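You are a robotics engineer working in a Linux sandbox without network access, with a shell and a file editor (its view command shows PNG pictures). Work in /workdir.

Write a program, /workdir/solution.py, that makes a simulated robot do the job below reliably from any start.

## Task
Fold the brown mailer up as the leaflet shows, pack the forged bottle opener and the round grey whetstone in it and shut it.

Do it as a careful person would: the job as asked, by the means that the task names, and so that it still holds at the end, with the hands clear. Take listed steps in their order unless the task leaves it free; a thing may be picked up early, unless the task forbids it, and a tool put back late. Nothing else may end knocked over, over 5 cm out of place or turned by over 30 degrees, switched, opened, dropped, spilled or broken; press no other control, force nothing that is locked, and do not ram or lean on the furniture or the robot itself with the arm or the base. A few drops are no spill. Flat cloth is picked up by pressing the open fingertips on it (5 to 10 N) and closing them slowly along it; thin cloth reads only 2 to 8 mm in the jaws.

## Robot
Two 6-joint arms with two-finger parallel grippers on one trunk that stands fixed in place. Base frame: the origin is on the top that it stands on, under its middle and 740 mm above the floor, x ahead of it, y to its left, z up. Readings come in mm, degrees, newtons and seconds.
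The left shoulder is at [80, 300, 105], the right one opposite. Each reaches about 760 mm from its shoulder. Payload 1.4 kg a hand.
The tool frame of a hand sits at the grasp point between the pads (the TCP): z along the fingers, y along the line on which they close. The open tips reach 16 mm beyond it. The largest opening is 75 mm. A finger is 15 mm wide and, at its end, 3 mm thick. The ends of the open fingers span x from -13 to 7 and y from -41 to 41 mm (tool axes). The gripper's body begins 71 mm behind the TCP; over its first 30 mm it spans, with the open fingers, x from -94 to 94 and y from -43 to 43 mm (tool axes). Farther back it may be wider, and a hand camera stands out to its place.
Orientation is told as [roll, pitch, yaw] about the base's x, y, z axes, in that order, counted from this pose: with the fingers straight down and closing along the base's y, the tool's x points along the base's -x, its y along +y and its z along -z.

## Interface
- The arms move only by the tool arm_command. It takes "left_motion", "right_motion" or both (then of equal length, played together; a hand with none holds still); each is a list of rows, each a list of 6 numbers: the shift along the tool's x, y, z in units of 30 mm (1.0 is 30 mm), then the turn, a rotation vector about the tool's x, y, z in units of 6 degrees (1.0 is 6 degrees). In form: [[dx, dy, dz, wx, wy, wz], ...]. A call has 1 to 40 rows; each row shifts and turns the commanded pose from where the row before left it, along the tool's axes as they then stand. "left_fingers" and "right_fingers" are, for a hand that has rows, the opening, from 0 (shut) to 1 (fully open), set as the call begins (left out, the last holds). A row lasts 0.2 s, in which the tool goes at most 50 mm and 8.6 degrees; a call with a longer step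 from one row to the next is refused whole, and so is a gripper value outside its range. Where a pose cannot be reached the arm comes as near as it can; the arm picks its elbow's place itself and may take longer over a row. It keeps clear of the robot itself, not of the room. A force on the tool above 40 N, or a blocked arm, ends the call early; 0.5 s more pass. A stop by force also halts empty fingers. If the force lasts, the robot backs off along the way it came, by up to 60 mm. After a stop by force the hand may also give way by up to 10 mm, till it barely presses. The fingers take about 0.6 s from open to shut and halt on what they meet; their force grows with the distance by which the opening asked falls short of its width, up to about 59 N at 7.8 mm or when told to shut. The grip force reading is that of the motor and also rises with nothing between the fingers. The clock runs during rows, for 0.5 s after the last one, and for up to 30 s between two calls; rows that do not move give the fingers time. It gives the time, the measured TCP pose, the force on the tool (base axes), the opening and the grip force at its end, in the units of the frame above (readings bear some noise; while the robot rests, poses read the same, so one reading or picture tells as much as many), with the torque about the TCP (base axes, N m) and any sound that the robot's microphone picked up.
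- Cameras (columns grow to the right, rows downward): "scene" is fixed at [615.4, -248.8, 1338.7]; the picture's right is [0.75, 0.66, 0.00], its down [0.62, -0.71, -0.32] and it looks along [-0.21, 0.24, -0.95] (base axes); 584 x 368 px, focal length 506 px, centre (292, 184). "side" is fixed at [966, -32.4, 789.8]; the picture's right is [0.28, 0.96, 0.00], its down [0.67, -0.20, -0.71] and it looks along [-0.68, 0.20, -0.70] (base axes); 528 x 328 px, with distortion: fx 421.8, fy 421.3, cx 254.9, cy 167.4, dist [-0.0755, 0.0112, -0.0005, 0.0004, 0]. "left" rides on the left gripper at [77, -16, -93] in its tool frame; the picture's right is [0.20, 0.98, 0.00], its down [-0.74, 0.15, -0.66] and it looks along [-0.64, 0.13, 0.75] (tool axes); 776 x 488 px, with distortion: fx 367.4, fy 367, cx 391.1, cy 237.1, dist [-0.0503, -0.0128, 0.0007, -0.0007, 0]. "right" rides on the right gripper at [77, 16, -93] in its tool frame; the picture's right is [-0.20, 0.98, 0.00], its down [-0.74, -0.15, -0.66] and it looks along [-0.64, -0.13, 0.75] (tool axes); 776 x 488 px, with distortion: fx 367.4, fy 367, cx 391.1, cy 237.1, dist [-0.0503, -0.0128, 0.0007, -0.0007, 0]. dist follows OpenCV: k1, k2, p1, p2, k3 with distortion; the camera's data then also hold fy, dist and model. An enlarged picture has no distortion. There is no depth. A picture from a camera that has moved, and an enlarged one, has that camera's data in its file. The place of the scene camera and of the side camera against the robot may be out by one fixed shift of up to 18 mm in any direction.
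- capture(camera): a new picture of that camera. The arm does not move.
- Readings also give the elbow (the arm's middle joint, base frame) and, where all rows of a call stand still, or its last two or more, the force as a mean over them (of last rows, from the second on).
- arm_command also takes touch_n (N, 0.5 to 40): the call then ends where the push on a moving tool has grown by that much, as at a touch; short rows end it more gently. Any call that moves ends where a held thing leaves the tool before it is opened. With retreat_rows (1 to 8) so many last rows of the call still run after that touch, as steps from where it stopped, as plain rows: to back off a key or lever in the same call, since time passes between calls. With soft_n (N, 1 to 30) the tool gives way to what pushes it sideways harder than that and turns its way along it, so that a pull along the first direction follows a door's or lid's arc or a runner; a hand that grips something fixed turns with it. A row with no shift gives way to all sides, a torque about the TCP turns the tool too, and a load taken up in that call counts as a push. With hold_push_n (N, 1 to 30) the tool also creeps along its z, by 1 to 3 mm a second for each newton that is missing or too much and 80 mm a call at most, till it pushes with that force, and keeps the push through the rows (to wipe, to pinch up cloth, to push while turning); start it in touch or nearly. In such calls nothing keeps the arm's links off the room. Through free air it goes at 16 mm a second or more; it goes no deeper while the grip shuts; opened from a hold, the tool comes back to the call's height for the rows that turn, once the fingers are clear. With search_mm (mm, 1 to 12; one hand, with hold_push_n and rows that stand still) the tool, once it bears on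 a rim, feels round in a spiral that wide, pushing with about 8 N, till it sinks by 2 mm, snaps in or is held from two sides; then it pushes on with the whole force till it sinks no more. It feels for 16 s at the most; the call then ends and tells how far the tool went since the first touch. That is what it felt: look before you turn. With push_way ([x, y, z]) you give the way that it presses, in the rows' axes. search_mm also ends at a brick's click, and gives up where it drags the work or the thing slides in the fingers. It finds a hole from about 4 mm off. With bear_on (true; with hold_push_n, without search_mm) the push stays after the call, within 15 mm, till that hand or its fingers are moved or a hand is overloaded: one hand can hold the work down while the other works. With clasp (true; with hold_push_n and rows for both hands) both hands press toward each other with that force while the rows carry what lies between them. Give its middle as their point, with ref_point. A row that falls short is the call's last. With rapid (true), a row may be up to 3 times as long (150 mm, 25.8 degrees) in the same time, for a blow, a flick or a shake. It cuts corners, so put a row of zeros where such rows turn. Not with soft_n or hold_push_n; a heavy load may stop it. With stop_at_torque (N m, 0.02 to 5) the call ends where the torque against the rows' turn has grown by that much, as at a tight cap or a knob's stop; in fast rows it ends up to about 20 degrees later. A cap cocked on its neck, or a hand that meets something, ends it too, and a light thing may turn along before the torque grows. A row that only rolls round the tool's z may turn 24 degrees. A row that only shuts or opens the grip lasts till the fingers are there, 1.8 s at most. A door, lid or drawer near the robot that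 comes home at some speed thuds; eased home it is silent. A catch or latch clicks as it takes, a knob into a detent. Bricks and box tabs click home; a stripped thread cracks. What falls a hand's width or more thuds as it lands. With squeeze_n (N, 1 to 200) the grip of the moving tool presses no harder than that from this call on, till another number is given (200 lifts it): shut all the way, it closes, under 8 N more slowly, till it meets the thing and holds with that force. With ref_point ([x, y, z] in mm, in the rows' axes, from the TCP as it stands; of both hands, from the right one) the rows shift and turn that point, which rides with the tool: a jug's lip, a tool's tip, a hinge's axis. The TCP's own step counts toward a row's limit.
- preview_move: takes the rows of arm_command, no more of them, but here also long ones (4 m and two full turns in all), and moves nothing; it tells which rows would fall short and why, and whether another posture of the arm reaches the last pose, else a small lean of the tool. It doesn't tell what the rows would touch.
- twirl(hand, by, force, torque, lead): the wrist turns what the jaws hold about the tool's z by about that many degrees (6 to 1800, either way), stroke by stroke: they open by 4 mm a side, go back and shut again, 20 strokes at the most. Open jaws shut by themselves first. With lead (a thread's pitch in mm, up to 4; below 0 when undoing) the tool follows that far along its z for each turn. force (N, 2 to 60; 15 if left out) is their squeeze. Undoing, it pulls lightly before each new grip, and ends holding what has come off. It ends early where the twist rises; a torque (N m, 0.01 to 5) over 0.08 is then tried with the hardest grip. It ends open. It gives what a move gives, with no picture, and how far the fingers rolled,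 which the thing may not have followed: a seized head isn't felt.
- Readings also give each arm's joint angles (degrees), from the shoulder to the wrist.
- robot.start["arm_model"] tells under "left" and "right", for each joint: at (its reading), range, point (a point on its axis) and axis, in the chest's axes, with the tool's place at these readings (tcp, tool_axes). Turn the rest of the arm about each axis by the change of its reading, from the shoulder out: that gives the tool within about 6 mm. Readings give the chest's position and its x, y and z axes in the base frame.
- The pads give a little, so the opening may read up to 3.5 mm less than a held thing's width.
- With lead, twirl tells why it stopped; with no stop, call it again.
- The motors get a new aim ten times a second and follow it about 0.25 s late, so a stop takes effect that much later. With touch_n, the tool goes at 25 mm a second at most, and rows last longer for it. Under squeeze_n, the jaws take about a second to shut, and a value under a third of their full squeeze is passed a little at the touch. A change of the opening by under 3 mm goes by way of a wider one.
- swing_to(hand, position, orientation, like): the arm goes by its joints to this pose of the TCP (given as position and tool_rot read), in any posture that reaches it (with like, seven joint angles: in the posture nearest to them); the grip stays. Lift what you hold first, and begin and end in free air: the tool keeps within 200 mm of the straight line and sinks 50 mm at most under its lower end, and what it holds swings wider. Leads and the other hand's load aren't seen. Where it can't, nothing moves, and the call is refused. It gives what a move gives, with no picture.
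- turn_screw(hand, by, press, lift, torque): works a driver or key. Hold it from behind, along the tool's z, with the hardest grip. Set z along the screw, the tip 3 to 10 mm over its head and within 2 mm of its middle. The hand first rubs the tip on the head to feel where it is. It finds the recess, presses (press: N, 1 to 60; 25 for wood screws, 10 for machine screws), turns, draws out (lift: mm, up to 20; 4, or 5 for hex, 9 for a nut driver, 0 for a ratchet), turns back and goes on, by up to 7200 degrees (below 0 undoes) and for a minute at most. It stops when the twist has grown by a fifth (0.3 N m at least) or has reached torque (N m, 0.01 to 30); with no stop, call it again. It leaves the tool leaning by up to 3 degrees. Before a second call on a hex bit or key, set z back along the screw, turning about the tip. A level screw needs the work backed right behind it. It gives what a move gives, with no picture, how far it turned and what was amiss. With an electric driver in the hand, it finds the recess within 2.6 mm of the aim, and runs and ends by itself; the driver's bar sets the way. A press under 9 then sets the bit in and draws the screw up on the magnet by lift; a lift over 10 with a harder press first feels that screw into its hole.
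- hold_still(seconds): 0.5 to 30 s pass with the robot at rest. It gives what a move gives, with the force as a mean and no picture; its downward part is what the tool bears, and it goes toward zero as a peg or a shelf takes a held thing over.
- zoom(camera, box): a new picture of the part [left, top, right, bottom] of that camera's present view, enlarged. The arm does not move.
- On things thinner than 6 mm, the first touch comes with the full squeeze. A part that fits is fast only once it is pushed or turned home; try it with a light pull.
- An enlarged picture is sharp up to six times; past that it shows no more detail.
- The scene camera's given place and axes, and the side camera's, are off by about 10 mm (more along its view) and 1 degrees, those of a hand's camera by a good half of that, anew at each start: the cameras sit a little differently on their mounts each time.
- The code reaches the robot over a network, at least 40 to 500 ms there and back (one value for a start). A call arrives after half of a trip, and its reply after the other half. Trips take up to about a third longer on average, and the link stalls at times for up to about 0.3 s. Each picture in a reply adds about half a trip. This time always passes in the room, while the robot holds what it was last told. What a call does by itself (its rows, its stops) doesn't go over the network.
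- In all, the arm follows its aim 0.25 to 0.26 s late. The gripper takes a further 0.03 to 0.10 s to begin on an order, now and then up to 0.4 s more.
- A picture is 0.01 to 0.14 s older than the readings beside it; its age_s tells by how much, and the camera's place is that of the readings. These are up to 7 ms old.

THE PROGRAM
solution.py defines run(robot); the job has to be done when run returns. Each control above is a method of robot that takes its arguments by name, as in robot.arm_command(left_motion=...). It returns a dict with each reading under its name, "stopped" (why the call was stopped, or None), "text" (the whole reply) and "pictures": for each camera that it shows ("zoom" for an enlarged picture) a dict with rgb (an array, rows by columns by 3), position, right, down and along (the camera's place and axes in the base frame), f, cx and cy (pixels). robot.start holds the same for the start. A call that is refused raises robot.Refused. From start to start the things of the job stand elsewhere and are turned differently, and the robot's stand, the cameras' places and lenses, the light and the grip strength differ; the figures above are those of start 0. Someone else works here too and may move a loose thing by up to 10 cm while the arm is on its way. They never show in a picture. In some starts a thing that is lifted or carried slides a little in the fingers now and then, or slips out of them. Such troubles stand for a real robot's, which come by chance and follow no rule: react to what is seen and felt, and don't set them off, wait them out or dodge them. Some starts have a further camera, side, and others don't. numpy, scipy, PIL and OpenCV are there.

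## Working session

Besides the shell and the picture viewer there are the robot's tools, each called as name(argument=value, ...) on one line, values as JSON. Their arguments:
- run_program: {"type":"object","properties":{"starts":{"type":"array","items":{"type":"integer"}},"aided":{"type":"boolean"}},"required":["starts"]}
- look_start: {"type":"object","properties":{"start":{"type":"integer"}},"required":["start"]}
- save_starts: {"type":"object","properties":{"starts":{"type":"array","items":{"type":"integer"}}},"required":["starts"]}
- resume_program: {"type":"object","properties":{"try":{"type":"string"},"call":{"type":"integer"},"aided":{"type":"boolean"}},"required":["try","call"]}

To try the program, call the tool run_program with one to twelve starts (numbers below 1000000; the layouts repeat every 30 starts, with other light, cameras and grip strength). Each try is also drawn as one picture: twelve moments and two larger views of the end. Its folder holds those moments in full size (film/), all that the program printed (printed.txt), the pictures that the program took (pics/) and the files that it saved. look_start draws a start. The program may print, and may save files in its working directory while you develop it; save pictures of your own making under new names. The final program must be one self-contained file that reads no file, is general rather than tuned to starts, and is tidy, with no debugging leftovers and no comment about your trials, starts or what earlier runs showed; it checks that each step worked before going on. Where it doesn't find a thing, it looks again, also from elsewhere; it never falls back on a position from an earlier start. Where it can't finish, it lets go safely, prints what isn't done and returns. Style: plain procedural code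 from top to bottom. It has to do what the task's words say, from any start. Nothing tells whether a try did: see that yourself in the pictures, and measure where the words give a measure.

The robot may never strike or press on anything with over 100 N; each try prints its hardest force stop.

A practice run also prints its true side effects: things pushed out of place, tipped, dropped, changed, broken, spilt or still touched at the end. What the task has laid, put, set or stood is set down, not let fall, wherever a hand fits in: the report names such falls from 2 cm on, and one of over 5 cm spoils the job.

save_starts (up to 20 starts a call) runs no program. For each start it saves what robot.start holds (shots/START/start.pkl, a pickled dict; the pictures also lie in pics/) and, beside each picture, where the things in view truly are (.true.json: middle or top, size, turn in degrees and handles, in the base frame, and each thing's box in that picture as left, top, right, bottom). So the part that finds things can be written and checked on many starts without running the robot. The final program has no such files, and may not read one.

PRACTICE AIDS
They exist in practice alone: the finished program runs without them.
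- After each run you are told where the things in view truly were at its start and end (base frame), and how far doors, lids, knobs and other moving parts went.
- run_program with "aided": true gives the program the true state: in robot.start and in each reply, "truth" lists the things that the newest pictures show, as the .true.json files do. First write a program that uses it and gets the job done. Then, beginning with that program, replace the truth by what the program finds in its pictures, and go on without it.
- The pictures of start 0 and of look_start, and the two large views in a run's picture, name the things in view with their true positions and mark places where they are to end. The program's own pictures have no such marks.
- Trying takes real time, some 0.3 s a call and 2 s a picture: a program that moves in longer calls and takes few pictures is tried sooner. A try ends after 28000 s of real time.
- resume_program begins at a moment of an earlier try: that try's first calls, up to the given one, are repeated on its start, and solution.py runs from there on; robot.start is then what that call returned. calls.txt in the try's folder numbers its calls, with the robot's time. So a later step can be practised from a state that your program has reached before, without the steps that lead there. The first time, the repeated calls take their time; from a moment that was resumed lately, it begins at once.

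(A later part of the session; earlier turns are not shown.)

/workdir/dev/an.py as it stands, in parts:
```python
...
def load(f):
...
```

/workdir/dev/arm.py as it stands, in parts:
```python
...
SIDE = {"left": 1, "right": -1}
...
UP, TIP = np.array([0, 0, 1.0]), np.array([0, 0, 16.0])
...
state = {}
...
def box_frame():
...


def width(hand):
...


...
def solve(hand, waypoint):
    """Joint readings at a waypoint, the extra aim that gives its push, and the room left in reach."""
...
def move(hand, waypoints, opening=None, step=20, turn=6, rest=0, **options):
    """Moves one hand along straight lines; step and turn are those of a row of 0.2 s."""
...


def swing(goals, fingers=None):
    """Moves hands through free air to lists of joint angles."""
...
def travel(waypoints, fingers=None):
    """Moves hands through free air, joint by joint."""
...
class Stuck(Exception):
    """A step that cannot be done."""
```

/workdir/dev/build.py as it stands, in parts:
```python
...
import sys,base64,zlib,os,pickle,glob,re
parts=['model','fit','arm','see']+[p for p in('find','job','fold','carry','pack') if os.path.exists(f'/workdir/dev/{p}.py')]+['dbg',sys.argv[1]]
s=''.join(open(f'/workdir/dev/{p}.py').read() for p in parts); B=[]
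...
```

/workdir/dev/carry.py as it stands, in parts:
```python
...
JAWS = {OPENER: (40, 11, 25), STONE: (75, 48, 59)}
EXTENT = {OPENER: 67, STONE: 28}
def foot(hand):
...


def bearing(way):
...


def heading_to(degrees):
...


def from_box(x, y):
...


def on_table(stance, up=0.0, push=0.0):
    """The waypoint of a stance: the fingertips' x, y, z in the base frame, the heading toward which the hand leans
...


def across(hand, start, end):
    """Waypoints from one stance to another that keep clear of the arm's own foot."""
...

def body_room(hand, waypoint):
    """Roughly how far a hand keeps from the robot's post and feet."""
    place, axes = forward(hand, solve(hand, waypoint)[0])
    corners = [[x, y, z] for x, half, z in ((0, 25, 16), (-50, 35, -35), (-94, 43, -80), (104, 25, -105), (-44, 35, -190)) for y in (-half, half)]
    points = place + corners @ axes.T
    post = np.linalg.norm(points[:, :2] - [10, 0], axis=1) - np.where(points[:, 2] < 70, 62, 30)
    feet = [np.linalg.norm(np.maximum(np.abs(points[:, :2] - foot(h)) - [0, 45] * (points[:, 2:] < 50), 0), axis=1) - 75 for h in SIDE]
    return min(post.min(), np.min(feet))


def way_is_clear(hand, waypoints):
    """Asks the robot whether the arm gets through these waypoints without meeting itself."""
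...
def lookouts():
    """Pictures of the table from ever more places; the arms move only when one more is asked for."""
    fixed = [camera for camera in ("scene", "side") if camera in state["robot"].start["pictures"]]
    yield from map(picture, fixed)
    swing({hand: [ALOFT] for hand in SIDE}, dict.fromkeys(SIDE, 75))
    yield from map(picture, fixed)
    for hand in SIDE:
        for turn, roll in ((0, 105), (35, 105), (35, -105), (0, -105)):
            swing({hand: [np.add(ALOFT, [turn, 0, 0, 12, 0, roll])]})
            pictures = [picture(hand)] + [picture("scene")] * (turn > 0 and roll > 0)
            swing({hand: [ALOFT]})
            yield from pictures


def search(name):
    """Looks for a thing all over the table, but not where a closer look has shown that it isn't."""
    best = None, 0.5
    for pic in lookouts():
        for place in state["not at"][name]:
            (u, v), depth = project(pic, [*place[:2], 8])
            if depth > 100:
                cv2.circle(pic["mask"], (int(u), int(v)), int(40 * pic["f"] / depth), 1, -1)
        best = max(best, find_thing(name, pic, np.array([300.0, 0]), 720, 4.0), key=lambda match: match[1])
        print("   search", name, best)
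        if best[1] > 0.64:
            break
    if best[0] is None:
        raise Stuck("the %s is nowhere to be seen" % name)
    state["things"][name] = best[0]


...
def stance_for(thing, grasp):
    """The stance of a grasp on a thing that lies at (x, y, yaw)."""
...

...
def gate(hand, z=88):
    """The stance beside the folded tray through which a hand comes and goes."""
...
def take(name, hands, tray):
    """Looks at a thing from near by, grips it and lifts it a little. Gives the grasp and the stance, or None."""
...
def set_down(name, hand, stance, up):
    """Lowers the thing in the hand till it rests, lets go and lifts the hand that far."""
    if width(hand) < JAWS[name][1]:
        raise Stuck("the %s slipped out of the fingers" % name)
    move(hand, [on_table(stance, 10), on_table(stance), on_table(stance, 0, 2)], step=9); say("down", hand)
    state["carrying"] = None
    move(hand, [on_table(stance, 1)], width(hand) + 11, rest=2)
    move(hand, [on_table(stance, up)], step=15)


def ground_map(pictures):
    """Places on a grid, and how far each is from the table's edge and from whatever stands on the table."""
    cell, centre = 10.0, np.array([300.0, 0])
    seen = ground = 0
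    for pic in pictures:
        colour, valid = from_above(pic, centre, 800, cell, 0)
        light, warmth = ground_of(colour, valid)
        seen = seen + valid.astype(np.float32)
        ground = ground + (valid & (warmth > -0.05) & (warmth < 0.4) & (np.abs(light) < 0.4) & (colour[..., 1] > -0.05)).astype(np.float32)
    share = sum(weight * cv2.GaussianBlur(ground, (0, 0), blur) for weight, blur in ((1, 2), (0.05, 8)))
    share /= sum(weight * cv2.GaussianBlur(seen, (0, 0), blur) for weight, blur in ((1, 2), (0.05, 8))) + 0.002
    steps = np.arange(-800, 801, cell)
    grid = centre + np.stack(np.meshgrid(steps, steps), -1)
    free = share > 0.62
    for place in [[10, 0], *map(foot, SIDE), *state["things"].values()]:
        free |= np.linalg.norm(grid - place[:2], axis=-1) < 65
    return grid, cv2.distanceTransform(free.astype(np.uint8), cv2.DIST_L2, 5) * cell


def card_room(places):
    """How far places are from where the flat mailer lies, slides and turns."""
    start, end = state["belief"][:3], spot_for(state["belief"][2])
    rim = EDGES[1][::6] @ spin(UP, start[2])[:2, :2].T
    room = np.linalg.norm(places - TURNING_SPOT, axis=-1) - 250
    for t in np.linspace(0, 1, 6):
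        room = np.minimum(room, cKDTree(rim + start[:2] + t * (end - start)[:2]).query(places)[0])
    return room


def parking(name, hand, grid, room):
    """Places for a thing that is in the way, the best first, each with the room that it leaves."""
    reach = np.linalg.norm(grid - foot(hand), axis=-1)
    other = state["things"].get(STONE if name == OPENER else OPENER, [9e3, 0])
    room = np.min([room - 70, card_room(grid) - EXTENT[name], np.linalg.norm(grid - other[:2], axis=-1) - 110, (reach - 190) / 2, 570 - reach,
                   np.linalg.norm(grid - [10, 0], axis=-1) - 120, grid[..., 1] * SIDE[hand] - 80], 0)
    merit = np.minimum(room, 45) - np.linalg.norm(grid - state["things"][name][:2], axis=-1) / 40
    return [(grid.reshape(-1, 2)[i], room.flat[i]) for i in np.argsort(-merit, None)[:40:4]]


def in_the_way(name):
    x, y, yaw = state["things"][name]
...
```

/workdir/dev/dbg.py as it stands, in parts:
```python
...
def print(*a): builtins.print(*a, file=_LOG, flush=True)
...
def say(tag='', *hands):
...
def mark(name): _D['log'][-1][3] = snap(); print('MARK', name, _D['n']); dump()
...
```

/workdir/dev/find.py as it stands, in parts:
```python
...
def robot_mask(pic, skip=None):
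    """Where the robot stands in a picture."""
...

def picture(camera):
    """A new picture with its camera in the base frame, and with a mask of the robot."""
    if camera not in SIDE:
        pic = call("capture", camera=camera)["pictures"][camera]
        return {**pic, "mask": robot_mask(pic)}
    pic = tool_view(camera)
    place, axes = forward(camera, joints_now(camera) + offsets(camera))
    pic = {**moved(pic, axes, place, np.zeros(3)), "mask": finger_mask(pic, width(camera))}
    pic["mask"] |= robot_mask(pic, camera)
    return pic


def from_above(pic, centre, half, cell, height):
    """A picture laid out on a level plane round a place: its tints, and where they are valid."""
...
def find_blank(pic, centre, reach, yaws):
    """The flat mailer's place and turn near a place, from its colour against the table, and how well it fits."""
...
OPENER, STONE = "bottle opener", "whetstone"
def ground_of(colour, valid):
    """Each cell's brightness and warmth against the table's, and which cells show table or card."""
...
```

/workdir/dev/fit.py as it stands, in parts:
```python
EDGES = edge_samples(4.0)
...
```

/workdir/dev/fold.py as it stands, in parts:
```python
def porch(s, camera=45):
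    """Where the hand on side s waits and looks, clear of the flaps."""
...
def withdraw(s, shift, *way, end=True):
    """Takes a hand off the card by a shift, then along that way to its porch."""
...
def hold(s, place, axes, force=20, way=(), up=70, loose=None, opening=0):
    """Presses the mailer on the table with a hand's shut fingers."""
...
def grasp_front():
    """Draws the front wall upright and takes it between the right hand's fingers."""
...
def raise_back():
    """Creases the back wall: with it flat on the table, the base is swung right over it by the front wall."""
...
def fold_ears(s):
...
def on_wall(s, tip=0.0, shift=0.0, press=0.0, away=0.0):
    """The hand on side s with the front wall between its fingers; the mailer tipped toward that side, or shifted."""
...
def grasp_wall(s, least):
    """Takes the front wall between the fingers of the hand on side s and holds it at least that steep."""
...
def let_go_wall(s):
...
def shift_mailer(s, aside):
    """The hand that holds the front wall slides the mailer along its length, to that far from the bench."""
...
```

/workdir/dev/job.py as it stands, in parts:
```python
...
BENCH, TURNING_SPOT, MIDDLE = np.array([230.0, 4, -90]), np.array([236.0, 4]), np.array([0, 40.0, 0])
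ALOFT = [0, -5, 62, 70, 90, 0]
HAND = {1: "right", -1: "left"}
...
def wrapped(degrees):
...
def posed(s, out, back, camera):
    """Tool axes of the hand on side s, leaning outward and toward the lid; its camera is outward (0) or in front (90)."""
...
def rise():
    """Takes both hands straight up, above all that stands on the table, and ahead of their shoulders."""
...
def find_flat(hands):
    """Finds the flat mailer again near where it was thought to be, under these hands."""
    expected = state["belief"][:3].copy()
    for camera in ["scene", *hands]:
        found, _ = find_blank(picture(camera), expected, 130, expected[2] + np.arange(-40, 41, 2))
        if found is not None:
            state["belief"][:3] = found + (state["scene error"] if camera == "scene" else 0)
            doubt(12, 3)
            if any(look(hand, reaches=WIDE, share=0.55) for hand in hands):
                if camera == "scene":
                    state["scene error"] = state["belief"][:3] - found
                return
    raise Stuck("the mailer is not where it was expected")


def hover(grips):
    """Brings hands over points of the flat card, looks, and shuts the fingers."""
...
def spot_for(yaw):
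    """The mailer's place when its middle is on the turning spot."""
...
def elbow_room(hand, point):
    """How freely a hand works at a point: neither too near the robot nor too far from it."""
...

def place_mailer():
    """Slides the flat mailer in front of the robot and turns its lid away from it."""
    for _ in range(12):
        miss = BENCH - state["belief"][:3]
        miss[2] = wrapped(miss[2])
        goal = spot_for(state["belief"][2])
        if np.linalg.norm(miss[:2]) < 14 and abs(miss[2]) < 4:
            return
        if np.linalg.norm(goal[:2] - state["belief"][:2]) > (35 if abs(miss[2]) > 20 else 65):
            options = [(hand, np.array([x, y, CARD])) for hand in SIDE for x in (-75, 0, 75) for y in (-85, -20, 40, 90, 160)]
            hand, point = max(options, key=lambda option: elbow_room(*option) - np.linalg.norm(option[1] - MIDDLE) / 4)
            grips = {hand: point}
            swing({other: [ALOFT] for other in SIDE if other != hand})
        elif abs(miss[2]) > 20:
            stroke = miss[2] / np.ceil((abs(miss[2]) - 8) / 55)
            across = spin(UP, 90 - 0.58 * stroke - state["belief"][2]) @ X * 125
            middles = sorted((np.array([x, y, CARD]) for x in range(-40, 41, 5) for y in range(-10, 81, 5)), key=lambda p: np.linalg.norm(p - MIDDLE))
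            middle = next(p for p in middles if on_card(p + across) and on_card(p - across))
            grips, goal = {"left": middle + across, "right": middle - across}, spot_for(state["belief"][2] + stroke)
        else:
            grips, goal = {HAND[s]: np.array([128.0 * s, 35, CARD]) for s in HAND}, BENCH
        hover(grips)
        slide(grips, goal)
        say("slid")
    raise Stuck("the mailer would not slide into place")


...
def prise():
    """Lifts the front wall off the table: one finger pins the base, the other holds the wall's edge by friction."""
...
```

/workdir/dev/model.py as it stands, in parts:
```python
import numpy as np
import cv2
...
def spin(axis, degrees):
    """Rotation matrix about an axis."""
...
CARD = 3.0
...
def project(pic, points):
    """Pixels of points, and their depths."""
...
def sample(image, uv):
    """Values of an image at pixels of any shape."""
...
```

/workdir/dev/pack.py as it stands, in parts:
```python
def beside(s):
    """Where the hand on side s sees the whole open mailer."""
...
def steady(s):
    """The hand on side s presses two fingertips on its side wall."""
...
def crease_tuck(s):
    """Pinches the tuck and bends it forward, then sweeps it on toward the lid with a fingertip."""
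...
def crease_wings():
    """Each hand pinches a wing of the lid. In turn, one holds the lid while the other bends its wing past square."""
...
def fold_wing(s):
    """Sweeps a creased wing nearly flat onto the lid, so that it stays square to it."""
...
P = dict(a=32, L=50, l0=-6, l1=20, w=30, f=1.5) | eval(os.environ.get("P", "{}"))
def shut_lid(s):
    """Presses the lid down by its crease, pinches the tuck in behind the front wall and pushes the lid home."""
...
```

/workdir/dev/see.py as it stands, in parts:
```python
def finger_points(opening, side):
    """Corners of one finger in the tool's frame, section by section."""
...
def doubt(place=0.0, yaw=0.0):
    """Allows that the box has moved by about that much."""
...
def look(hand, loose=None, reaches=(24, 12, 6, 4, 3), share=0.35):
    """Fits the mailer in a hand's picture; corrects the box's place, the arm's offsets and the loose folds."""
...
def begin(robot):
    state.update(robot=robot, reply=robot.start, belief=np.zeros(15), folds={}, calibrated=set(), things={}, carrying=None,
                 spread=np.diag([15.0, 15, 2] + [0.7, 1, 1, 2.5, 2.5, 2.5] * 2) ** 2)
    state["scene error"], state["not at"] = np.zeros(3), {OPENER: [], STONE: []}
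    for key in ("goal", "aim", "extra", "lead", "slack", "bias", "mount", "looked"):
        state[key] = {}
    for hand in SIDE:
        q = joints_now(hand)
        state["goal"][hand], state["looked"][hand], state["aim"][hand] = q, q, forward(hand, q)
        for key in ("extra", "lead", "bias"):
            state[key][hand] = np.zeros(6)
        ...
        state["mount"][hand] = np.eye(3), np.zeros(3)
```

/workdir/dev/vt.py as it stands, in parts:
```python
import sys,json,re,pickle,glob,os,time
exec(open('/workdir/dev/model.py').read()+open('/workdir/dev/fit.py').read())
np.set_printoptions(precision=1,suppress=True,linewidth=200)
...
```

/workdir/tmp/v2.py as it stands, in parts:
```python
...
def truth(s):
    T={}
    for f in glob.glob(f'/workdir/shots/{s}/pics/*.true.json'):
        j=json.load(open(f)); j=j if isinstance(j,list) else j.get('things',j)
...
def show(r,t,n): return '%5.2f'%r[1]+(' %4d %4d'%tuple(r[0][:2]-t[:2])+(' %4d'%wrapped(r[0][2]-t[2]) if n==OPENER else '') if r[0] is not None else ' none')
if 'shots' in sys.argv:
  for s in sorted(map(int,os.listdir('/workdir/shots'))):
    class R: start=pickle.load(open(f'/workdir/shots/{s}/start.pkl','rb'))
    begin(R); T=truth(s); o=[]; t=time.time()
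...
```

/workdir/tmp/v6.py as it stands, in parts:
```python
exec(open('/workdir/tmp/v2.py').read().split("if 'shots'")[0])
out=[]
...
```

View /workdir/tmp/s.png

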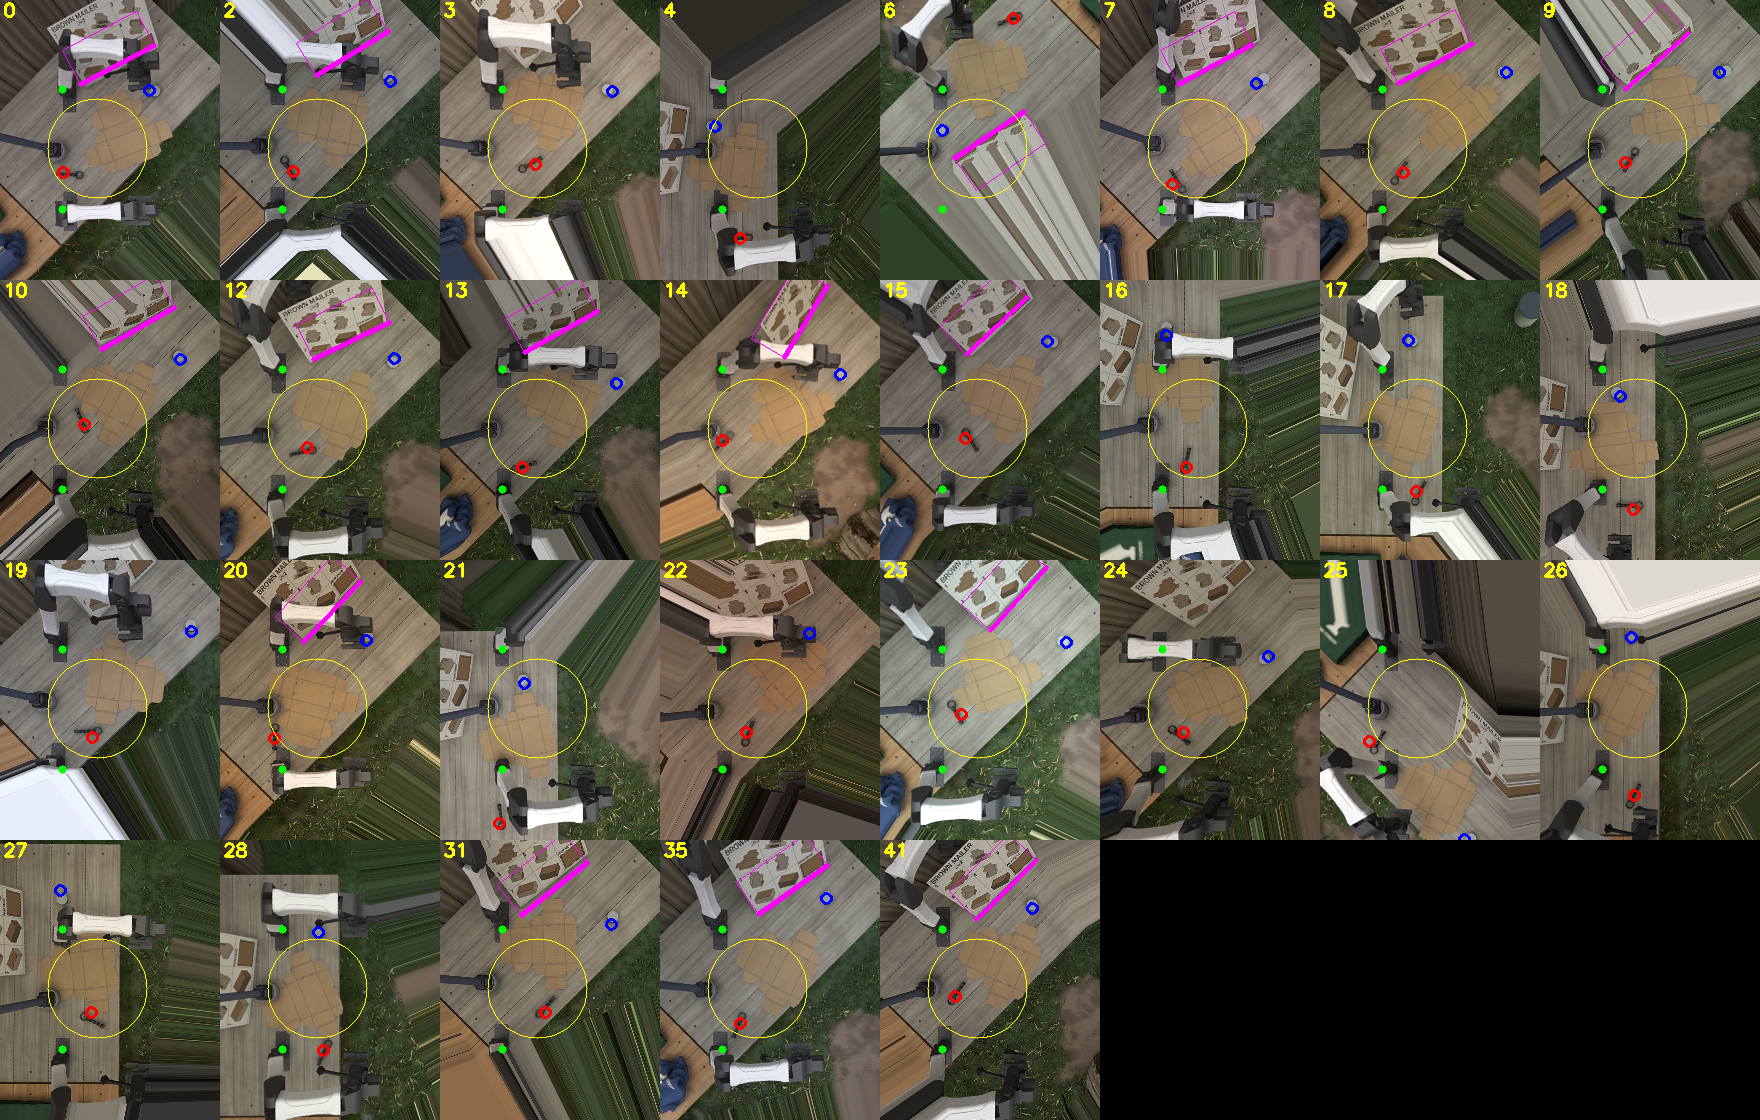

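```bash
cd /workdir/dev; python3 - <<'E'
import re
def sub(f,a,b,n=1):
    s=open(f).read(); assert a in s,(f,a); open(f,'w').write(s.replace(a,b) if n==0 else s.replace(a,b,n))
sub('find.py','''        return {**pic, "mask": robot_mask(pic)}
''','''        return settled({**pic, "mask": robot_mask(pic)}, camera)
''')
sub('find.py','''def picture(camera):''','''def settled(pic, camera):
    """A fixed camera's picture, with the camera where the hands have found it to be."""
    return {**pic, "position": pic["position"] + state["shift"][camera]}


def picture(camera):''')
sub('see.py','''    state["scene error"], state["not at"] = np.zeros(3), {OPENER: [], STONE: []}
''','''    state["shift"] = {camera: np.zeros(3) for camera in ("scene", "side") if camera in robot.start["pictures"]}
    state["not at"] = {OPENER: [], STONE: []}
''')
sub('job.py','''            state["belief"][:3] = found + (state["scene error"] if camera == "scene" else 0)
''','''            state["belief"][:3] = found
''')
sub('job.py','''                    state["scene error"] = state["belief"][:3] - found
''','''                    state["shift"][camera][:2] += state["belief"][:2] - found[:2]
''')
sub('job.py','''def place_mailer():''','''def best_spot(hands):
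    """The hand and the point of the flat card at which it works most freely."""
    options = [(hand, np.array([x, y, CARD])) for hand in hands for x in (-75, 0, 75) for y in (-85, -20, 40, 90, 160)]
    return max(options, key=lambda option: elbow_room(*option) - np.linalg.norm(option[1] - MIDDLE) / 4)


def place_mailer():''')
sub('job.py','''            options = [(hand, np.array([x, y, CARD])) for hand in SIDE for x in (-75, 0, 75) for y in (-85, -20, 40, 90, 160)]
            hand, point = max(options, key=lambda option: elbow_room(*option) - np.linalg.norm(option[1] - MIDDLE) / 4)
''','''            hand, point = best_spot(SIDE)
''')
s=open('carry.py').read()
s=s.replace('''    return min(post.min(), np.min(feet))
''','''    return min(post.min(), np.min(feet), leaflet_room(points[:, :2]).min() - 15)
''')
s=s.replace('''def body_room(hand, waypoint):
    """Roughly how far a hand keeps from the robot's post and feet."""''','''def leaflet_room(places):
    """How far places are from the leaflet's stand."""
    x, y, yaw = state["leaflet"]
    local = (places - [x, y]) @ spin(UP, yaw)[:2, :2]
    return np.linalg.norm(np.maximum(np.abs(local - [0, 96]) - [210, 96], 0), axis=-1)


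def body_room(hand, waypoint):
    """Roughly how far a hand keeps from the robot's post and feet and from the leaflet."""''')
s=s.replace('''    fixed = [camera for camera in ("scene", "side") if camera in state["robot"].start["pictures"]]
    yield from map(picture, fixed)
    swing({hand: [ALOFT] for hand in SIDE}, dict.fromkeys(SIDE, 75))
    yield from map(picture, fixed)
''','''    yield from map(picture, state["shift"])
    swing({hand: [ALOFT] for hand in SIDE}, dict.fromkeys(SIDE, 75))
''')
s=s.replace('''def search(name):
    """Looks for a thing all over the table, but not where a closer look has shown that it isn't."""
    best = None, 0.5
    for pic in lookouts():
''','''def search(name, pictures=()):
    """Looks for a thing all over the table, but not where a closer look has shown that it isn't."""
    best = None, 0.5
    for pic in chain(pictures, lookouts()):
        pic = {**pic, "mask": pic["mask"].copy()}
''')
i=s.index('def ground_map')
s=s[:i]+'''def ground_map(pictures):
    """Places on a grid, and how far each is from the table's edge and from whatever stands on the table."""
    cell, centre = 10.0, np.array([300.0, 0])
    seen = ground = 0
    for pic in pictures:
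        colour, valid = from_above(pic, centre, 800, cell, 0)
        light, warmth = ground_of(colour, valid)
        seen = seen + valid.astype(np.float32)
        ground = ground + (valid & (warmth > -0.05) & (warmth < 0.4) & (np.abs(light) < 0.4) & (colour[..., 1] > -0.05)).astype(np.float32)
    share = sum(weight * cv2.GaussianBlur(ground, (0, 0), blur) for weight, blur in ((1, 2), (0.05, 8)))
    share /= sum(weight * cv2.GaussianBlur(seen, (0, 0), blur) for weight, blur in ((1, 2), (0.05, 8))) + 0.002
    steps = np.arange(-800, 801, cell)
    grid = centre + np.stack(np.meshgrid(steps, steps), -1)
    free = share > 0.62
    for place in [[10, 0], *map(foot, SIDE), *state["things"].values(), state["belief"]]:
        free |= np.linalg.norm(grid - place[:2], axis=-1) < 65
    free |= leaflet_room(grid) < 40
    room = cv2.distanceTransform(free.astype(np.uint8), cv2.DIST_L2, 5) * cell
    labels = cv2.connectedComponents((room > 45).astype(np.uint8))[1]
    return grid, room * (labels == labels.flat[np.linalg.norm(grid - state["belief"][:2], axis=-1).argmin()])


def card_room(places):
    """How far places are from where the flat mailer lies, slides and turns."""
    start, end = state["belief"][:3], spot_for(state["belief"][2])
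    rim = EDGES[1][::6] @ spin(UP, start[2])[:2, :2].T
    room = np.linalg.norm(places - TURNING_SPOT, axis=-1) - 250
    for t in np.linspace(0, 1, 6):
        room = np.minimum(room, cKDTree(rim + start[:2] + t * (end - start)[:2]).query(places)[0])
    return room


def in_the_way(name):
    x, y, yaw = state["things"][name]
    return card_room(np.array([x, y]) + np.outer([-1, 0, 1], heading_to(yaw)) * (EXTENT[name] - 28)).min() < -5


def parking(name, hand, grid, room):
    """Places for a thing that is in the way, the best first, and the room that the best leaves. Where this hand
    has none, they are places at which the other hand can take the thing over."""
    def distance(place):
        return np.linalg.norm(grid - place[:2], axis=-1)

    other = state["things"][STONE if name == OPENER else OPENER]
    reach = distance(foot(hand))
    room = np.min([room - 70, distance(other) - 110, leaflet_room(grid) - 90, (reach - 200) / 2, 580 - reach, grid[..., 0] - 100], 0)
    clear = np.min([room, card_room(grid) - EXTENT[name], grid[..., 1] * SIDE[hand] - 80], 0)
    if clear.max() > -15:
        merit = np.minimum(clear, 45) - distance(state["things"][name]) / 40
    else:
        merit = np.min([room, 520 - distance(foot(hand) * [1, -1]), grid[..., 0] - 160], 0).clip(None, 15) - distance(state["things"][name]) / 10
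    return [grid.reshape(-1, 2)[i] for i in np.argsort(-merit, None)[:40:4]], clear.max()


def park(name, ground):
    """Moves a thing out of the mailer's way."""
    places = {hand: parking(name, hand, *ground) for hand in SIDE}
    taken = take(name, sorted(SIDE, key=lambda hand: -min(places[hand][1], 15) + np.linalg.norm(foot(hand) - state["things"][name][:2]) / 100), False)
    if taken:
        grasp, start = taken
        hand = grasp[0]
        for place, turn in ((place, turn) for place in places[hand][0] for turn in (0, 40, -40, 80, -80)):
            thing = np.r_[place, bearing(foot(hand if places[hand][1] > -15 else HAND[SIDE[hand]]) - place) + turn - grasp[2]]
            end = stance_for(thing, grasp)
            way = across(hand, start, end + [0, 0, 30, 0, 0, 0])
            if min(body_room(hand, waypoint) for waypoint in way[2:]) > 10 and way_is_clear(hand, way + [on_table(end)]):
                print("   park", thing, places[hand][1])
                move(hand, way, step=25)
                state["things"][name] = thing
                break
        else:
            end = start - [0, 0, 25, 0, 0, 0]
        set_down(name, hand, end, 35)
        swing({hand: [ALOFT]})


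def survey():
    """Finds the flat mailer, the leaflet and the two things, and gives a map of the table."""
    first = {camera: dict(state["robot"].start["pictures"][camera]) for camera in state["shift"]}
    for pic in first.values():
        pic["mask"] = robot_mask(pic)
    rise()
    best = None, 0.15
    for pic in chain(first.values(), lookouts()):
        best = max(best, find_blank(pic, np.array([300.0, 0]), 520, range(0, 360, 5)), key=lambda match: match[1])
        print("   blank", best)
        if best[1] > 0.55:
            break
    if best[0] is None:
        raise Stuck("the mailer is nowhere to be seen")
    state["belief"][:3] = best[0]
    for hand, point in sorted((best_spot([hand]) for hand in SIDE), key=lambda spot: -elbow_room(*spot)):
        if elbow_room(hand, point) > 0 or not state["calibrated"]:
            hover({hand: point})
            swing({hand: [ALOFT]})
    pictures = []
    for camera, shift in state["shift"].items():
        views = [picture(camera), settled(first[camera], camera)]
        found, score = find_blank(views[0], state["belief"][:2], 70, state["belief"][2] + np.arange(-4, 5, 2))
        error = np.r_[state["belief"][:2] - found[:2], 0] if score > 0.3 else np.zeros(3)
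        shift += error
        pictures += [{**pic, "position": pic["position"] + error} for pic in views]
    found, score = max(map(find_leaflet, pictures), key=lambda match: match[1])
    state["leaflet"] = found if score > 0.5 else np.array([9e3, 0, 0])
    print("   leaflet", found, score, state["shift"])
    for name in JAWS:
        search(name, pictures)
    return ground_map(pictures)


def clear_bench(ground):
    """Sets aside what lies where the mailer is to be slid and folded."""
    for name in JAWS:
        for _ in range(6):
            if name not in state["things"]:
                search(name)
            if not in_the_way(name):
                break
            park(name, ground)
        else:
            raise Stuck("the %s is still in the way" % name)


def tray_room(hand, stance, opening):
    """How far a hand keeps from the open tray's walls and lid."""
    place, axes = on_table(stance)[:2]
    fingers = [np.linspace(part[:-1], part[1:], 4) for part in (finger_points(opening, side) for side in (-1, 1))]
    body = [[x, y, -71] for x in (-94, -40, 10) for y in (-43, 43)] + [[x, y - 16 * SIDE[hand], -86] for x in (70, 81, 92, 104) for y in (-17, 0, 17)]
    x, y, z = (place + (np.r_[np.reshape(fingers, (-1, 3)), body] - TIP) @ axes.T).T
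    walls = np.maximum(np.abs(np.maximum(np.abs(x) - 95, np.abs(y) - 55)) - 5, z - 62)
    return min(walls.min(), np.min(50 + 0.06 * z - y))


def stances_in_tray(name, grasp):
    """Ways to lay a thing in the tray, the best first. The opener lies askew along the front wall, the stone behind its tail."""
    hand, shift, turn, tilt, side = grasp
    if name == OPENER:
        state["ring side"] = ring = -SIDE[hand] * (-1 if turn else 1)
        spots = [(ring * x, y, 90 - ring * (90 - skew)) for x, y, skew in ((22, -17, 18), (20, -13, 18), (18, -9, 20), (14, -8, 14))]
    else:
        spots = [(-state["ring side"] * x, y, -90 - turn) for x, y in ((36, 11), (32, 9), (28, 6))]
    rated = []
    for rank, (x, y, yaw) in enumerate(spots):
        for lean, aside in product((5, 10, 15, 20, 25, 30), (-12, -6, 0, 6, 12)):
            stance = stance_for(np.r_[from_box(x, y), state["belief"][2] + yaw], (hand, shift, turn, lean, aside))
            stance[2] = CARD + max(2, tilt - 37) + np.radians(abs(lean - tilt)) * (EXTENT[name] - 10) * 0.7
            if min(solve(hand, on_table(stance, up))[2] for up in (0, 88 - stance[2])) > 2:
                room = tray_room(hand, stance, width(hand) + 9)
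                rated.append((4 * rank + abs(lean - tilt) + abs(aside - side) - 4 * min(room, 5), room, *stance))
    print("   tray", np.array(sorted(rated)[:2]))
    return [np.array(row[2:]) for row in sorted(rated)]


def pack(name):
    """Carries a thing low over the table, lifts it over the side wall and lays it in the tray."""
    taken = take(name, sorted(SIDE, key=lambda hand: np.linalg.norm(foot(hand) - state["things"][name][:2])), True)
    if not taken:
        return False
    grasp, start = taken
    hand, s = grasp[0], -SIDE[grasp[0]]
    low = np.r_[gate(hand, start[2] + 5)[:4], min(grasp[3], 30), 0]
    move(hand, across(hand, start, low) + [on_table(gate(hand))], step=25); say("gate", hand)
    doubt(4, 2)
    look(hand, {"back": 3, "front": 3})
    for end in stances_in_tray(name, grasp)[:12]:
        over = np.r_[end[:2] - 14 * box_frame()[1][:2, 1] * (name == STONE), 88, end[3:]]
        way = [on_table(np.r_[from_box(130 * s, -18), 88, over[3] + wrapped(gate(hand)[3] - over[3]) / 4, over[4:]]), on_table(over)]
        if way_is_clear(hand, way + [on_table(end)]):
            break
    else:
        raise Stuck("the %s cannot be brought into the tray" % name)
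    move(hand, way + [on_table(end, 45)], step=18); say("over", hand)
    set_down(name, hand, end, 45)
    move(hand, way[::-1] + [on_table(gate(hand))], step=25)
    travel({hand: [porch(s)]})
    del state["things"][name]
    return True


def pack_things():
    for name in JAWS:
        for _ in range(5):
            if name not in state["things"]:
                search(name)
            if pack(name):
                break
        else:
            raise Stuck("the %s could not be picked up" % name)
'''
s=s.replace('width(hand) + 11','width(hand) + 9')
open('carry.py','w').write(s)
sub('model.py','import numpy as np','from itertools import chain, product\n\nimport numpy as np')
E
cat > main.py <<'E'


def raise_walls():
    swing({"left": [ALOFT]})
    prise()
    travel({"left": [porch(-1)], "right": [porch(1)]}, {"left": 0})
    hold(-1, [0, 25, CARD], posed(-1, 34, 12, 0))
    grasp_front()
    raise_back()
    withdraw(-1, [-20, 0, 70])
    move("right", [porch(1)], step=25, turn=8)


def turn_ears_in():
    for s in HAND:
        hold(-s, [-12 * s, 0, CARD], posed(-s, 32, -4, 0), 16, up=90)
        fold_ears(s)
        withdraw(-s, [-35 * s, 0, 85])


def centre_tray():
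    grasp_wall(-1, 88)
    shift_mailer(-1, 0)
    let_go_wall(-1)
    move("left", [porch(-1)], step=25, turn=8)


def fold_wings():
    crease_wings()
    for s in HAND:
        grasp_wall(-s, 88)
        shift_mailer(-s, 0)
        move(HAND[-s], [on_wall(-s, press=12)])
        fold_wing(s)
        let_go_wall(-s)
        move(HAND[-s], [beside(-s)], step=25, turn=8)


def fold_tuck():
    steady(-1)
    crease_tuck(1)
    withdraw(-1, [-20, 0, 25], end=False)


def prepare():
    clear_bench(survey())


def close_lid():
    shut_lid(1)


STEPS = [prepare, place_mailer, raise_walls, turn_ears_in, close_sides, centre_tray, pack_things, fold_wings, fold_tuck, close_lid]
E
cat e23.py e24.py e25.py e26.py e27.py e28.py | head -80; sed -i "s/'carry','pack')/'carry','pack','main')/" build.py
```

```text
def fine(tag, t='+'):
    F=true_folds(); print('      ', tag, ' '.join('%s=%.1f'%(k,F[k+t]) for k in ('outer','top','inner')), state['reply']['right_contact_force'])
def trial():
    s=1; hand='right'; tag='+'
    A=posed(1,2,-8,0)
    move(hand,[pose([91,0,75],A)],0); doubt(2,1); look(hand,{'front':3,'back':3})
    for f in (0,5,10,15,20,26,32):
        move(hand,[pose([90,0,62],A,push=-f*UP)],step=5); say('press %d'%f,hand); fine('')
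    lift(hand); say('off',hand); fine('')
    call('hold_still',seconds=10); fine('')
    look(hand,{'front':6,'back':6}); say('later'); mark('side+')
def trial():
    if 'SIM' in globals():
        state['belief'][:3]=SIM.box()[0]; state['folds']=SIM.folds(); travel({HAND[s]:[porch(s)] for s in HAND})
    close_sides()
def trial():
    if 'SIM' in globals():
        state['belief'][:3]=SIM.box()[0]; state['folds']=SIM.folds(); travel({HAND[s]:[porch(s)] for s in HAND})
    s=-1; place=np.array([95.*s,-22,62]); axes=posed(s,43,-16,90); h=HAND[s]
    move(h,[pose(place+50*UP,axes),pose(place+22*UP,axes)],0); say('a',h)
    look(h)
    for z in (8,4,2,0,-1):
        move(h,[pose(place+z*UP,axes)]); say('z%d'%z,h)
    for f in (2,4,6,8,10):
        move(h,[pose(place-UP,axes,push=-f*UP)]); say('f%d'%f,h); print(force(h), SIM.hits)
def trial():
    if 'SIM' in globals():
        state['belief'][:3]=SIM.box()[0]; state['folds']=SIM.folds(); travel({HAND[s]:[porch(s)] for s in HAND})
    grasp_wall(-1, 88)
    shift_mailer(-1, 0)
    let_go_wall(-1)
    move('left', [porch(-1)], step=25, turn=8)
    mark("centred")
    for s in (1,-1):
        steady(-s)
        if s == 1:
            crease_tuck(s); mark("tuck")
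        fold_wing(s)
        withdraw(-s, [-20*s, 0, 25])
        mark("wing"+TAG[s])
    move('left', [porch(-1)], step=25, turn=8)
    shut_lid(1)
def trial():
    if 'SIM' in globals():
        state['belief'][:3]=SIM.box()[0]; state['folds']=SIM.folds(); travel({HAND[s]:[porch(s)] for s in HAND})
        crease_wings(); mark("wings")
    for s in (1,-1):
        grasp_wall(-s, 88)
        shift_mailer(-s, 0)
        move(HAND[-s], [on_wall(-s, press=12)])
        fold_wing(s)
        let_go_wall(-s)
        move(HAND[-s], [beside(-s)], step=25, turn=8)
        mark("wing"+TAG[s])
    steady(-1)
    crease_tuck(1); mark("tuck")
    shut_lid(1)
def trial():
    if 'SIM' in globals():
        state['belief'][:3]=SIM.box()[0]; state['folds']=SIM.folds(); travel({HAND[s]:[porch(s)] for s in HAND})
    else:
        withdraw(-1,[-20,0,25],end=False)
    shut_lid(1)
```

```bash
cd /workdir/dev; cat >> carry.py <<'E'
    travel({HAND[s]: [porch(s)] for s in HAND})
E
cat > e30.py <<'E'
def things_true():
    return ' '.join('%s %s z%d t%d'%(k[-6:],np.r_[t['centre'][:2],t['yaw']].astype(int),t['centre'][2],t.get('tilt',0)) for k,t in _D['truth'].items() if k[-6:] in('opener','tstone'))
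FROM,TO=None,99
def trial():
    for i in range(state.get('step',0) if FROM is None else FROM,min(TO,len(STEPS))):
        STEPS[i](); state['step']=i+1; say('DONE '+STEPS[i].__name__); print('    ',things_true(),state['things']); mark('s%d'%(i+1))
E
cd ..; python3 dev/build.py e30; cd tmp; cat > v3.py <<'E'
exec(open('/workdir/tmp/v2.py').read().split("if 'shots'")[0])
out=[]
for s in sorted(map(int,os.listdir('/workdir/shots'))):
    class R: start=pickle.load(open(f'/workdir/shots/{s}/start.pkl','rb'))
    begin(R); T=truth(s); state['things']=T; P=[]
    for cam in ('scene','side'):
        pic=dict(R.start['pictures'][cam]); pic['mask']=robot_mask(pic); P.append(pic)
    B=[find_blank(p,np.array([300.,0]),520,range(0,360,5)) for p in P]
    state['belief'][:3]=max(B,key=lambda m:m[1])[0]
    f,sc=max(map(find_leaflet,P),key=lambda m:m[1]); state['leaflet']=f if sc>.5 else np.array([9e3,0,0])
    grid,room=ground_map(P); g=cv2.resize(grid,None,fx=1.75,fy=1.75); im=sample(P[0]['rgb'],project(P[0],np.dstack([g,0*g[...,0]]))[0])[:,:,::-1].copy()
    im[cv2.resize(room,im.shape[1::-1])<3]//=3; px=lambda p:tuple(np.round((np.array(p[:2])-[-500,-800])*.175).astype(int).tolist()); o=[]
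    for n in T:
        if in_the_way(n):
            for h,c in (('left',(0,0,255)),('right',(255,0,0))):
                p,r=parking(n,h,grid,room); p=p[0]; o+=[n[:2],h[0],p.astype(int).tolist(),round(r)]; cv2.circle(im,px(p),5,c,-1 if r>-15 else 1)
    cv2.circle(im,px(TURNING_SPOT),44,(0,255,255)); print(s,'%.2f %.2f'%(B[0][1],B[1][1]),*o); im=im[::-1].copy()[15:265,30:250]; cv2.putText(im,str(s),(3,16),0,.6,(0,255,255),2); out.append(im)
out+=[out[0]*0]*2; cv2.imwrite('s.png',np.vstack([np.hstack(out[i:i+8]) for i in range(0,32,8)]))
E
python3 v3.py
```

```text
0 0.85 0.85 bo l [610, 370] 26 bo r [180, -100] -46
2 0.76 0.71 bo l [560, 220] 14 bo r [180, -100] -53
3 0.68 0.64 bo l [550, 440] 65 bo r [220, -70] -49
4 0.77 0.75 wh l [260, 390] 10 wh r [270, -350] 8
6 0.82 0.39 wh l [560, 280] 60 wh r [430, -260] 80
7 0.85 0.86 bo l [390, 320] 30 bo r [180, -100] -55
8 0.91 0.83 bo l [540, 420] 27 bo r [180, -100] -50
9 0.90 0.89 bo l [540, 470] 23 bo r [180, -60] -60
10 0.85 0.87 bo l [520, 410] 32 bo r [180, 20] -50
12 0.88 0.87 bo l [590, 230] 18 bo r [180, -90] -49
13 0.64 0.76 bo l [520, 420] 64 bo r [220, -130] -49
14 0.79 0.75 bo l [570, 410] 47 bo r [180, -50] -46
15 0.89 0.89 bo l [620, 320] 15 bo r [180, -10] -43
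16 0.55 0.74 bo l [190, 580] 112 bo r [240, -310] -10
17 0.81 0.69
18 0.75 0.60 wh l [250, 410] 8 wh r [110, -630] 8
19 0.77 0.78 bo l [490, 370] 100 bo r [200, -110] -54
20 0.87 0.64 bo l [460, 500] 68 bo r [180, -100] -46
21 0.73 0.34 wh l [280, 280] 1 wh r [240, -530] 89
22 0.68 0.74 bo l [620, 380] 14 bo r [190, -110] -43
23 0.93 0.89 bo l [520, 360] 77 bo r [180, -20] -54
24 0.70 0.70 bo l [460, 430] 85 bo r [180, -100] -49
25 0.84 0.69
26 0.79 0.66
27 0.68 0.68 bo l [230, 540] 60 bo r [270, -390] 14
28 0.75 0.51
30 0.91 0.88 bo l [600, 390] 32 bo r [180, -100] -45
31 0.80 0.82 bo l [500, 440] 58 bo r [260, -100] -46
35 0.87 0.86 bo l [610, 320] 28 bo r [190, -110] -49
41 0.86 0.86 bo l [560, 530] 25 bo r [180, -30] -50
```

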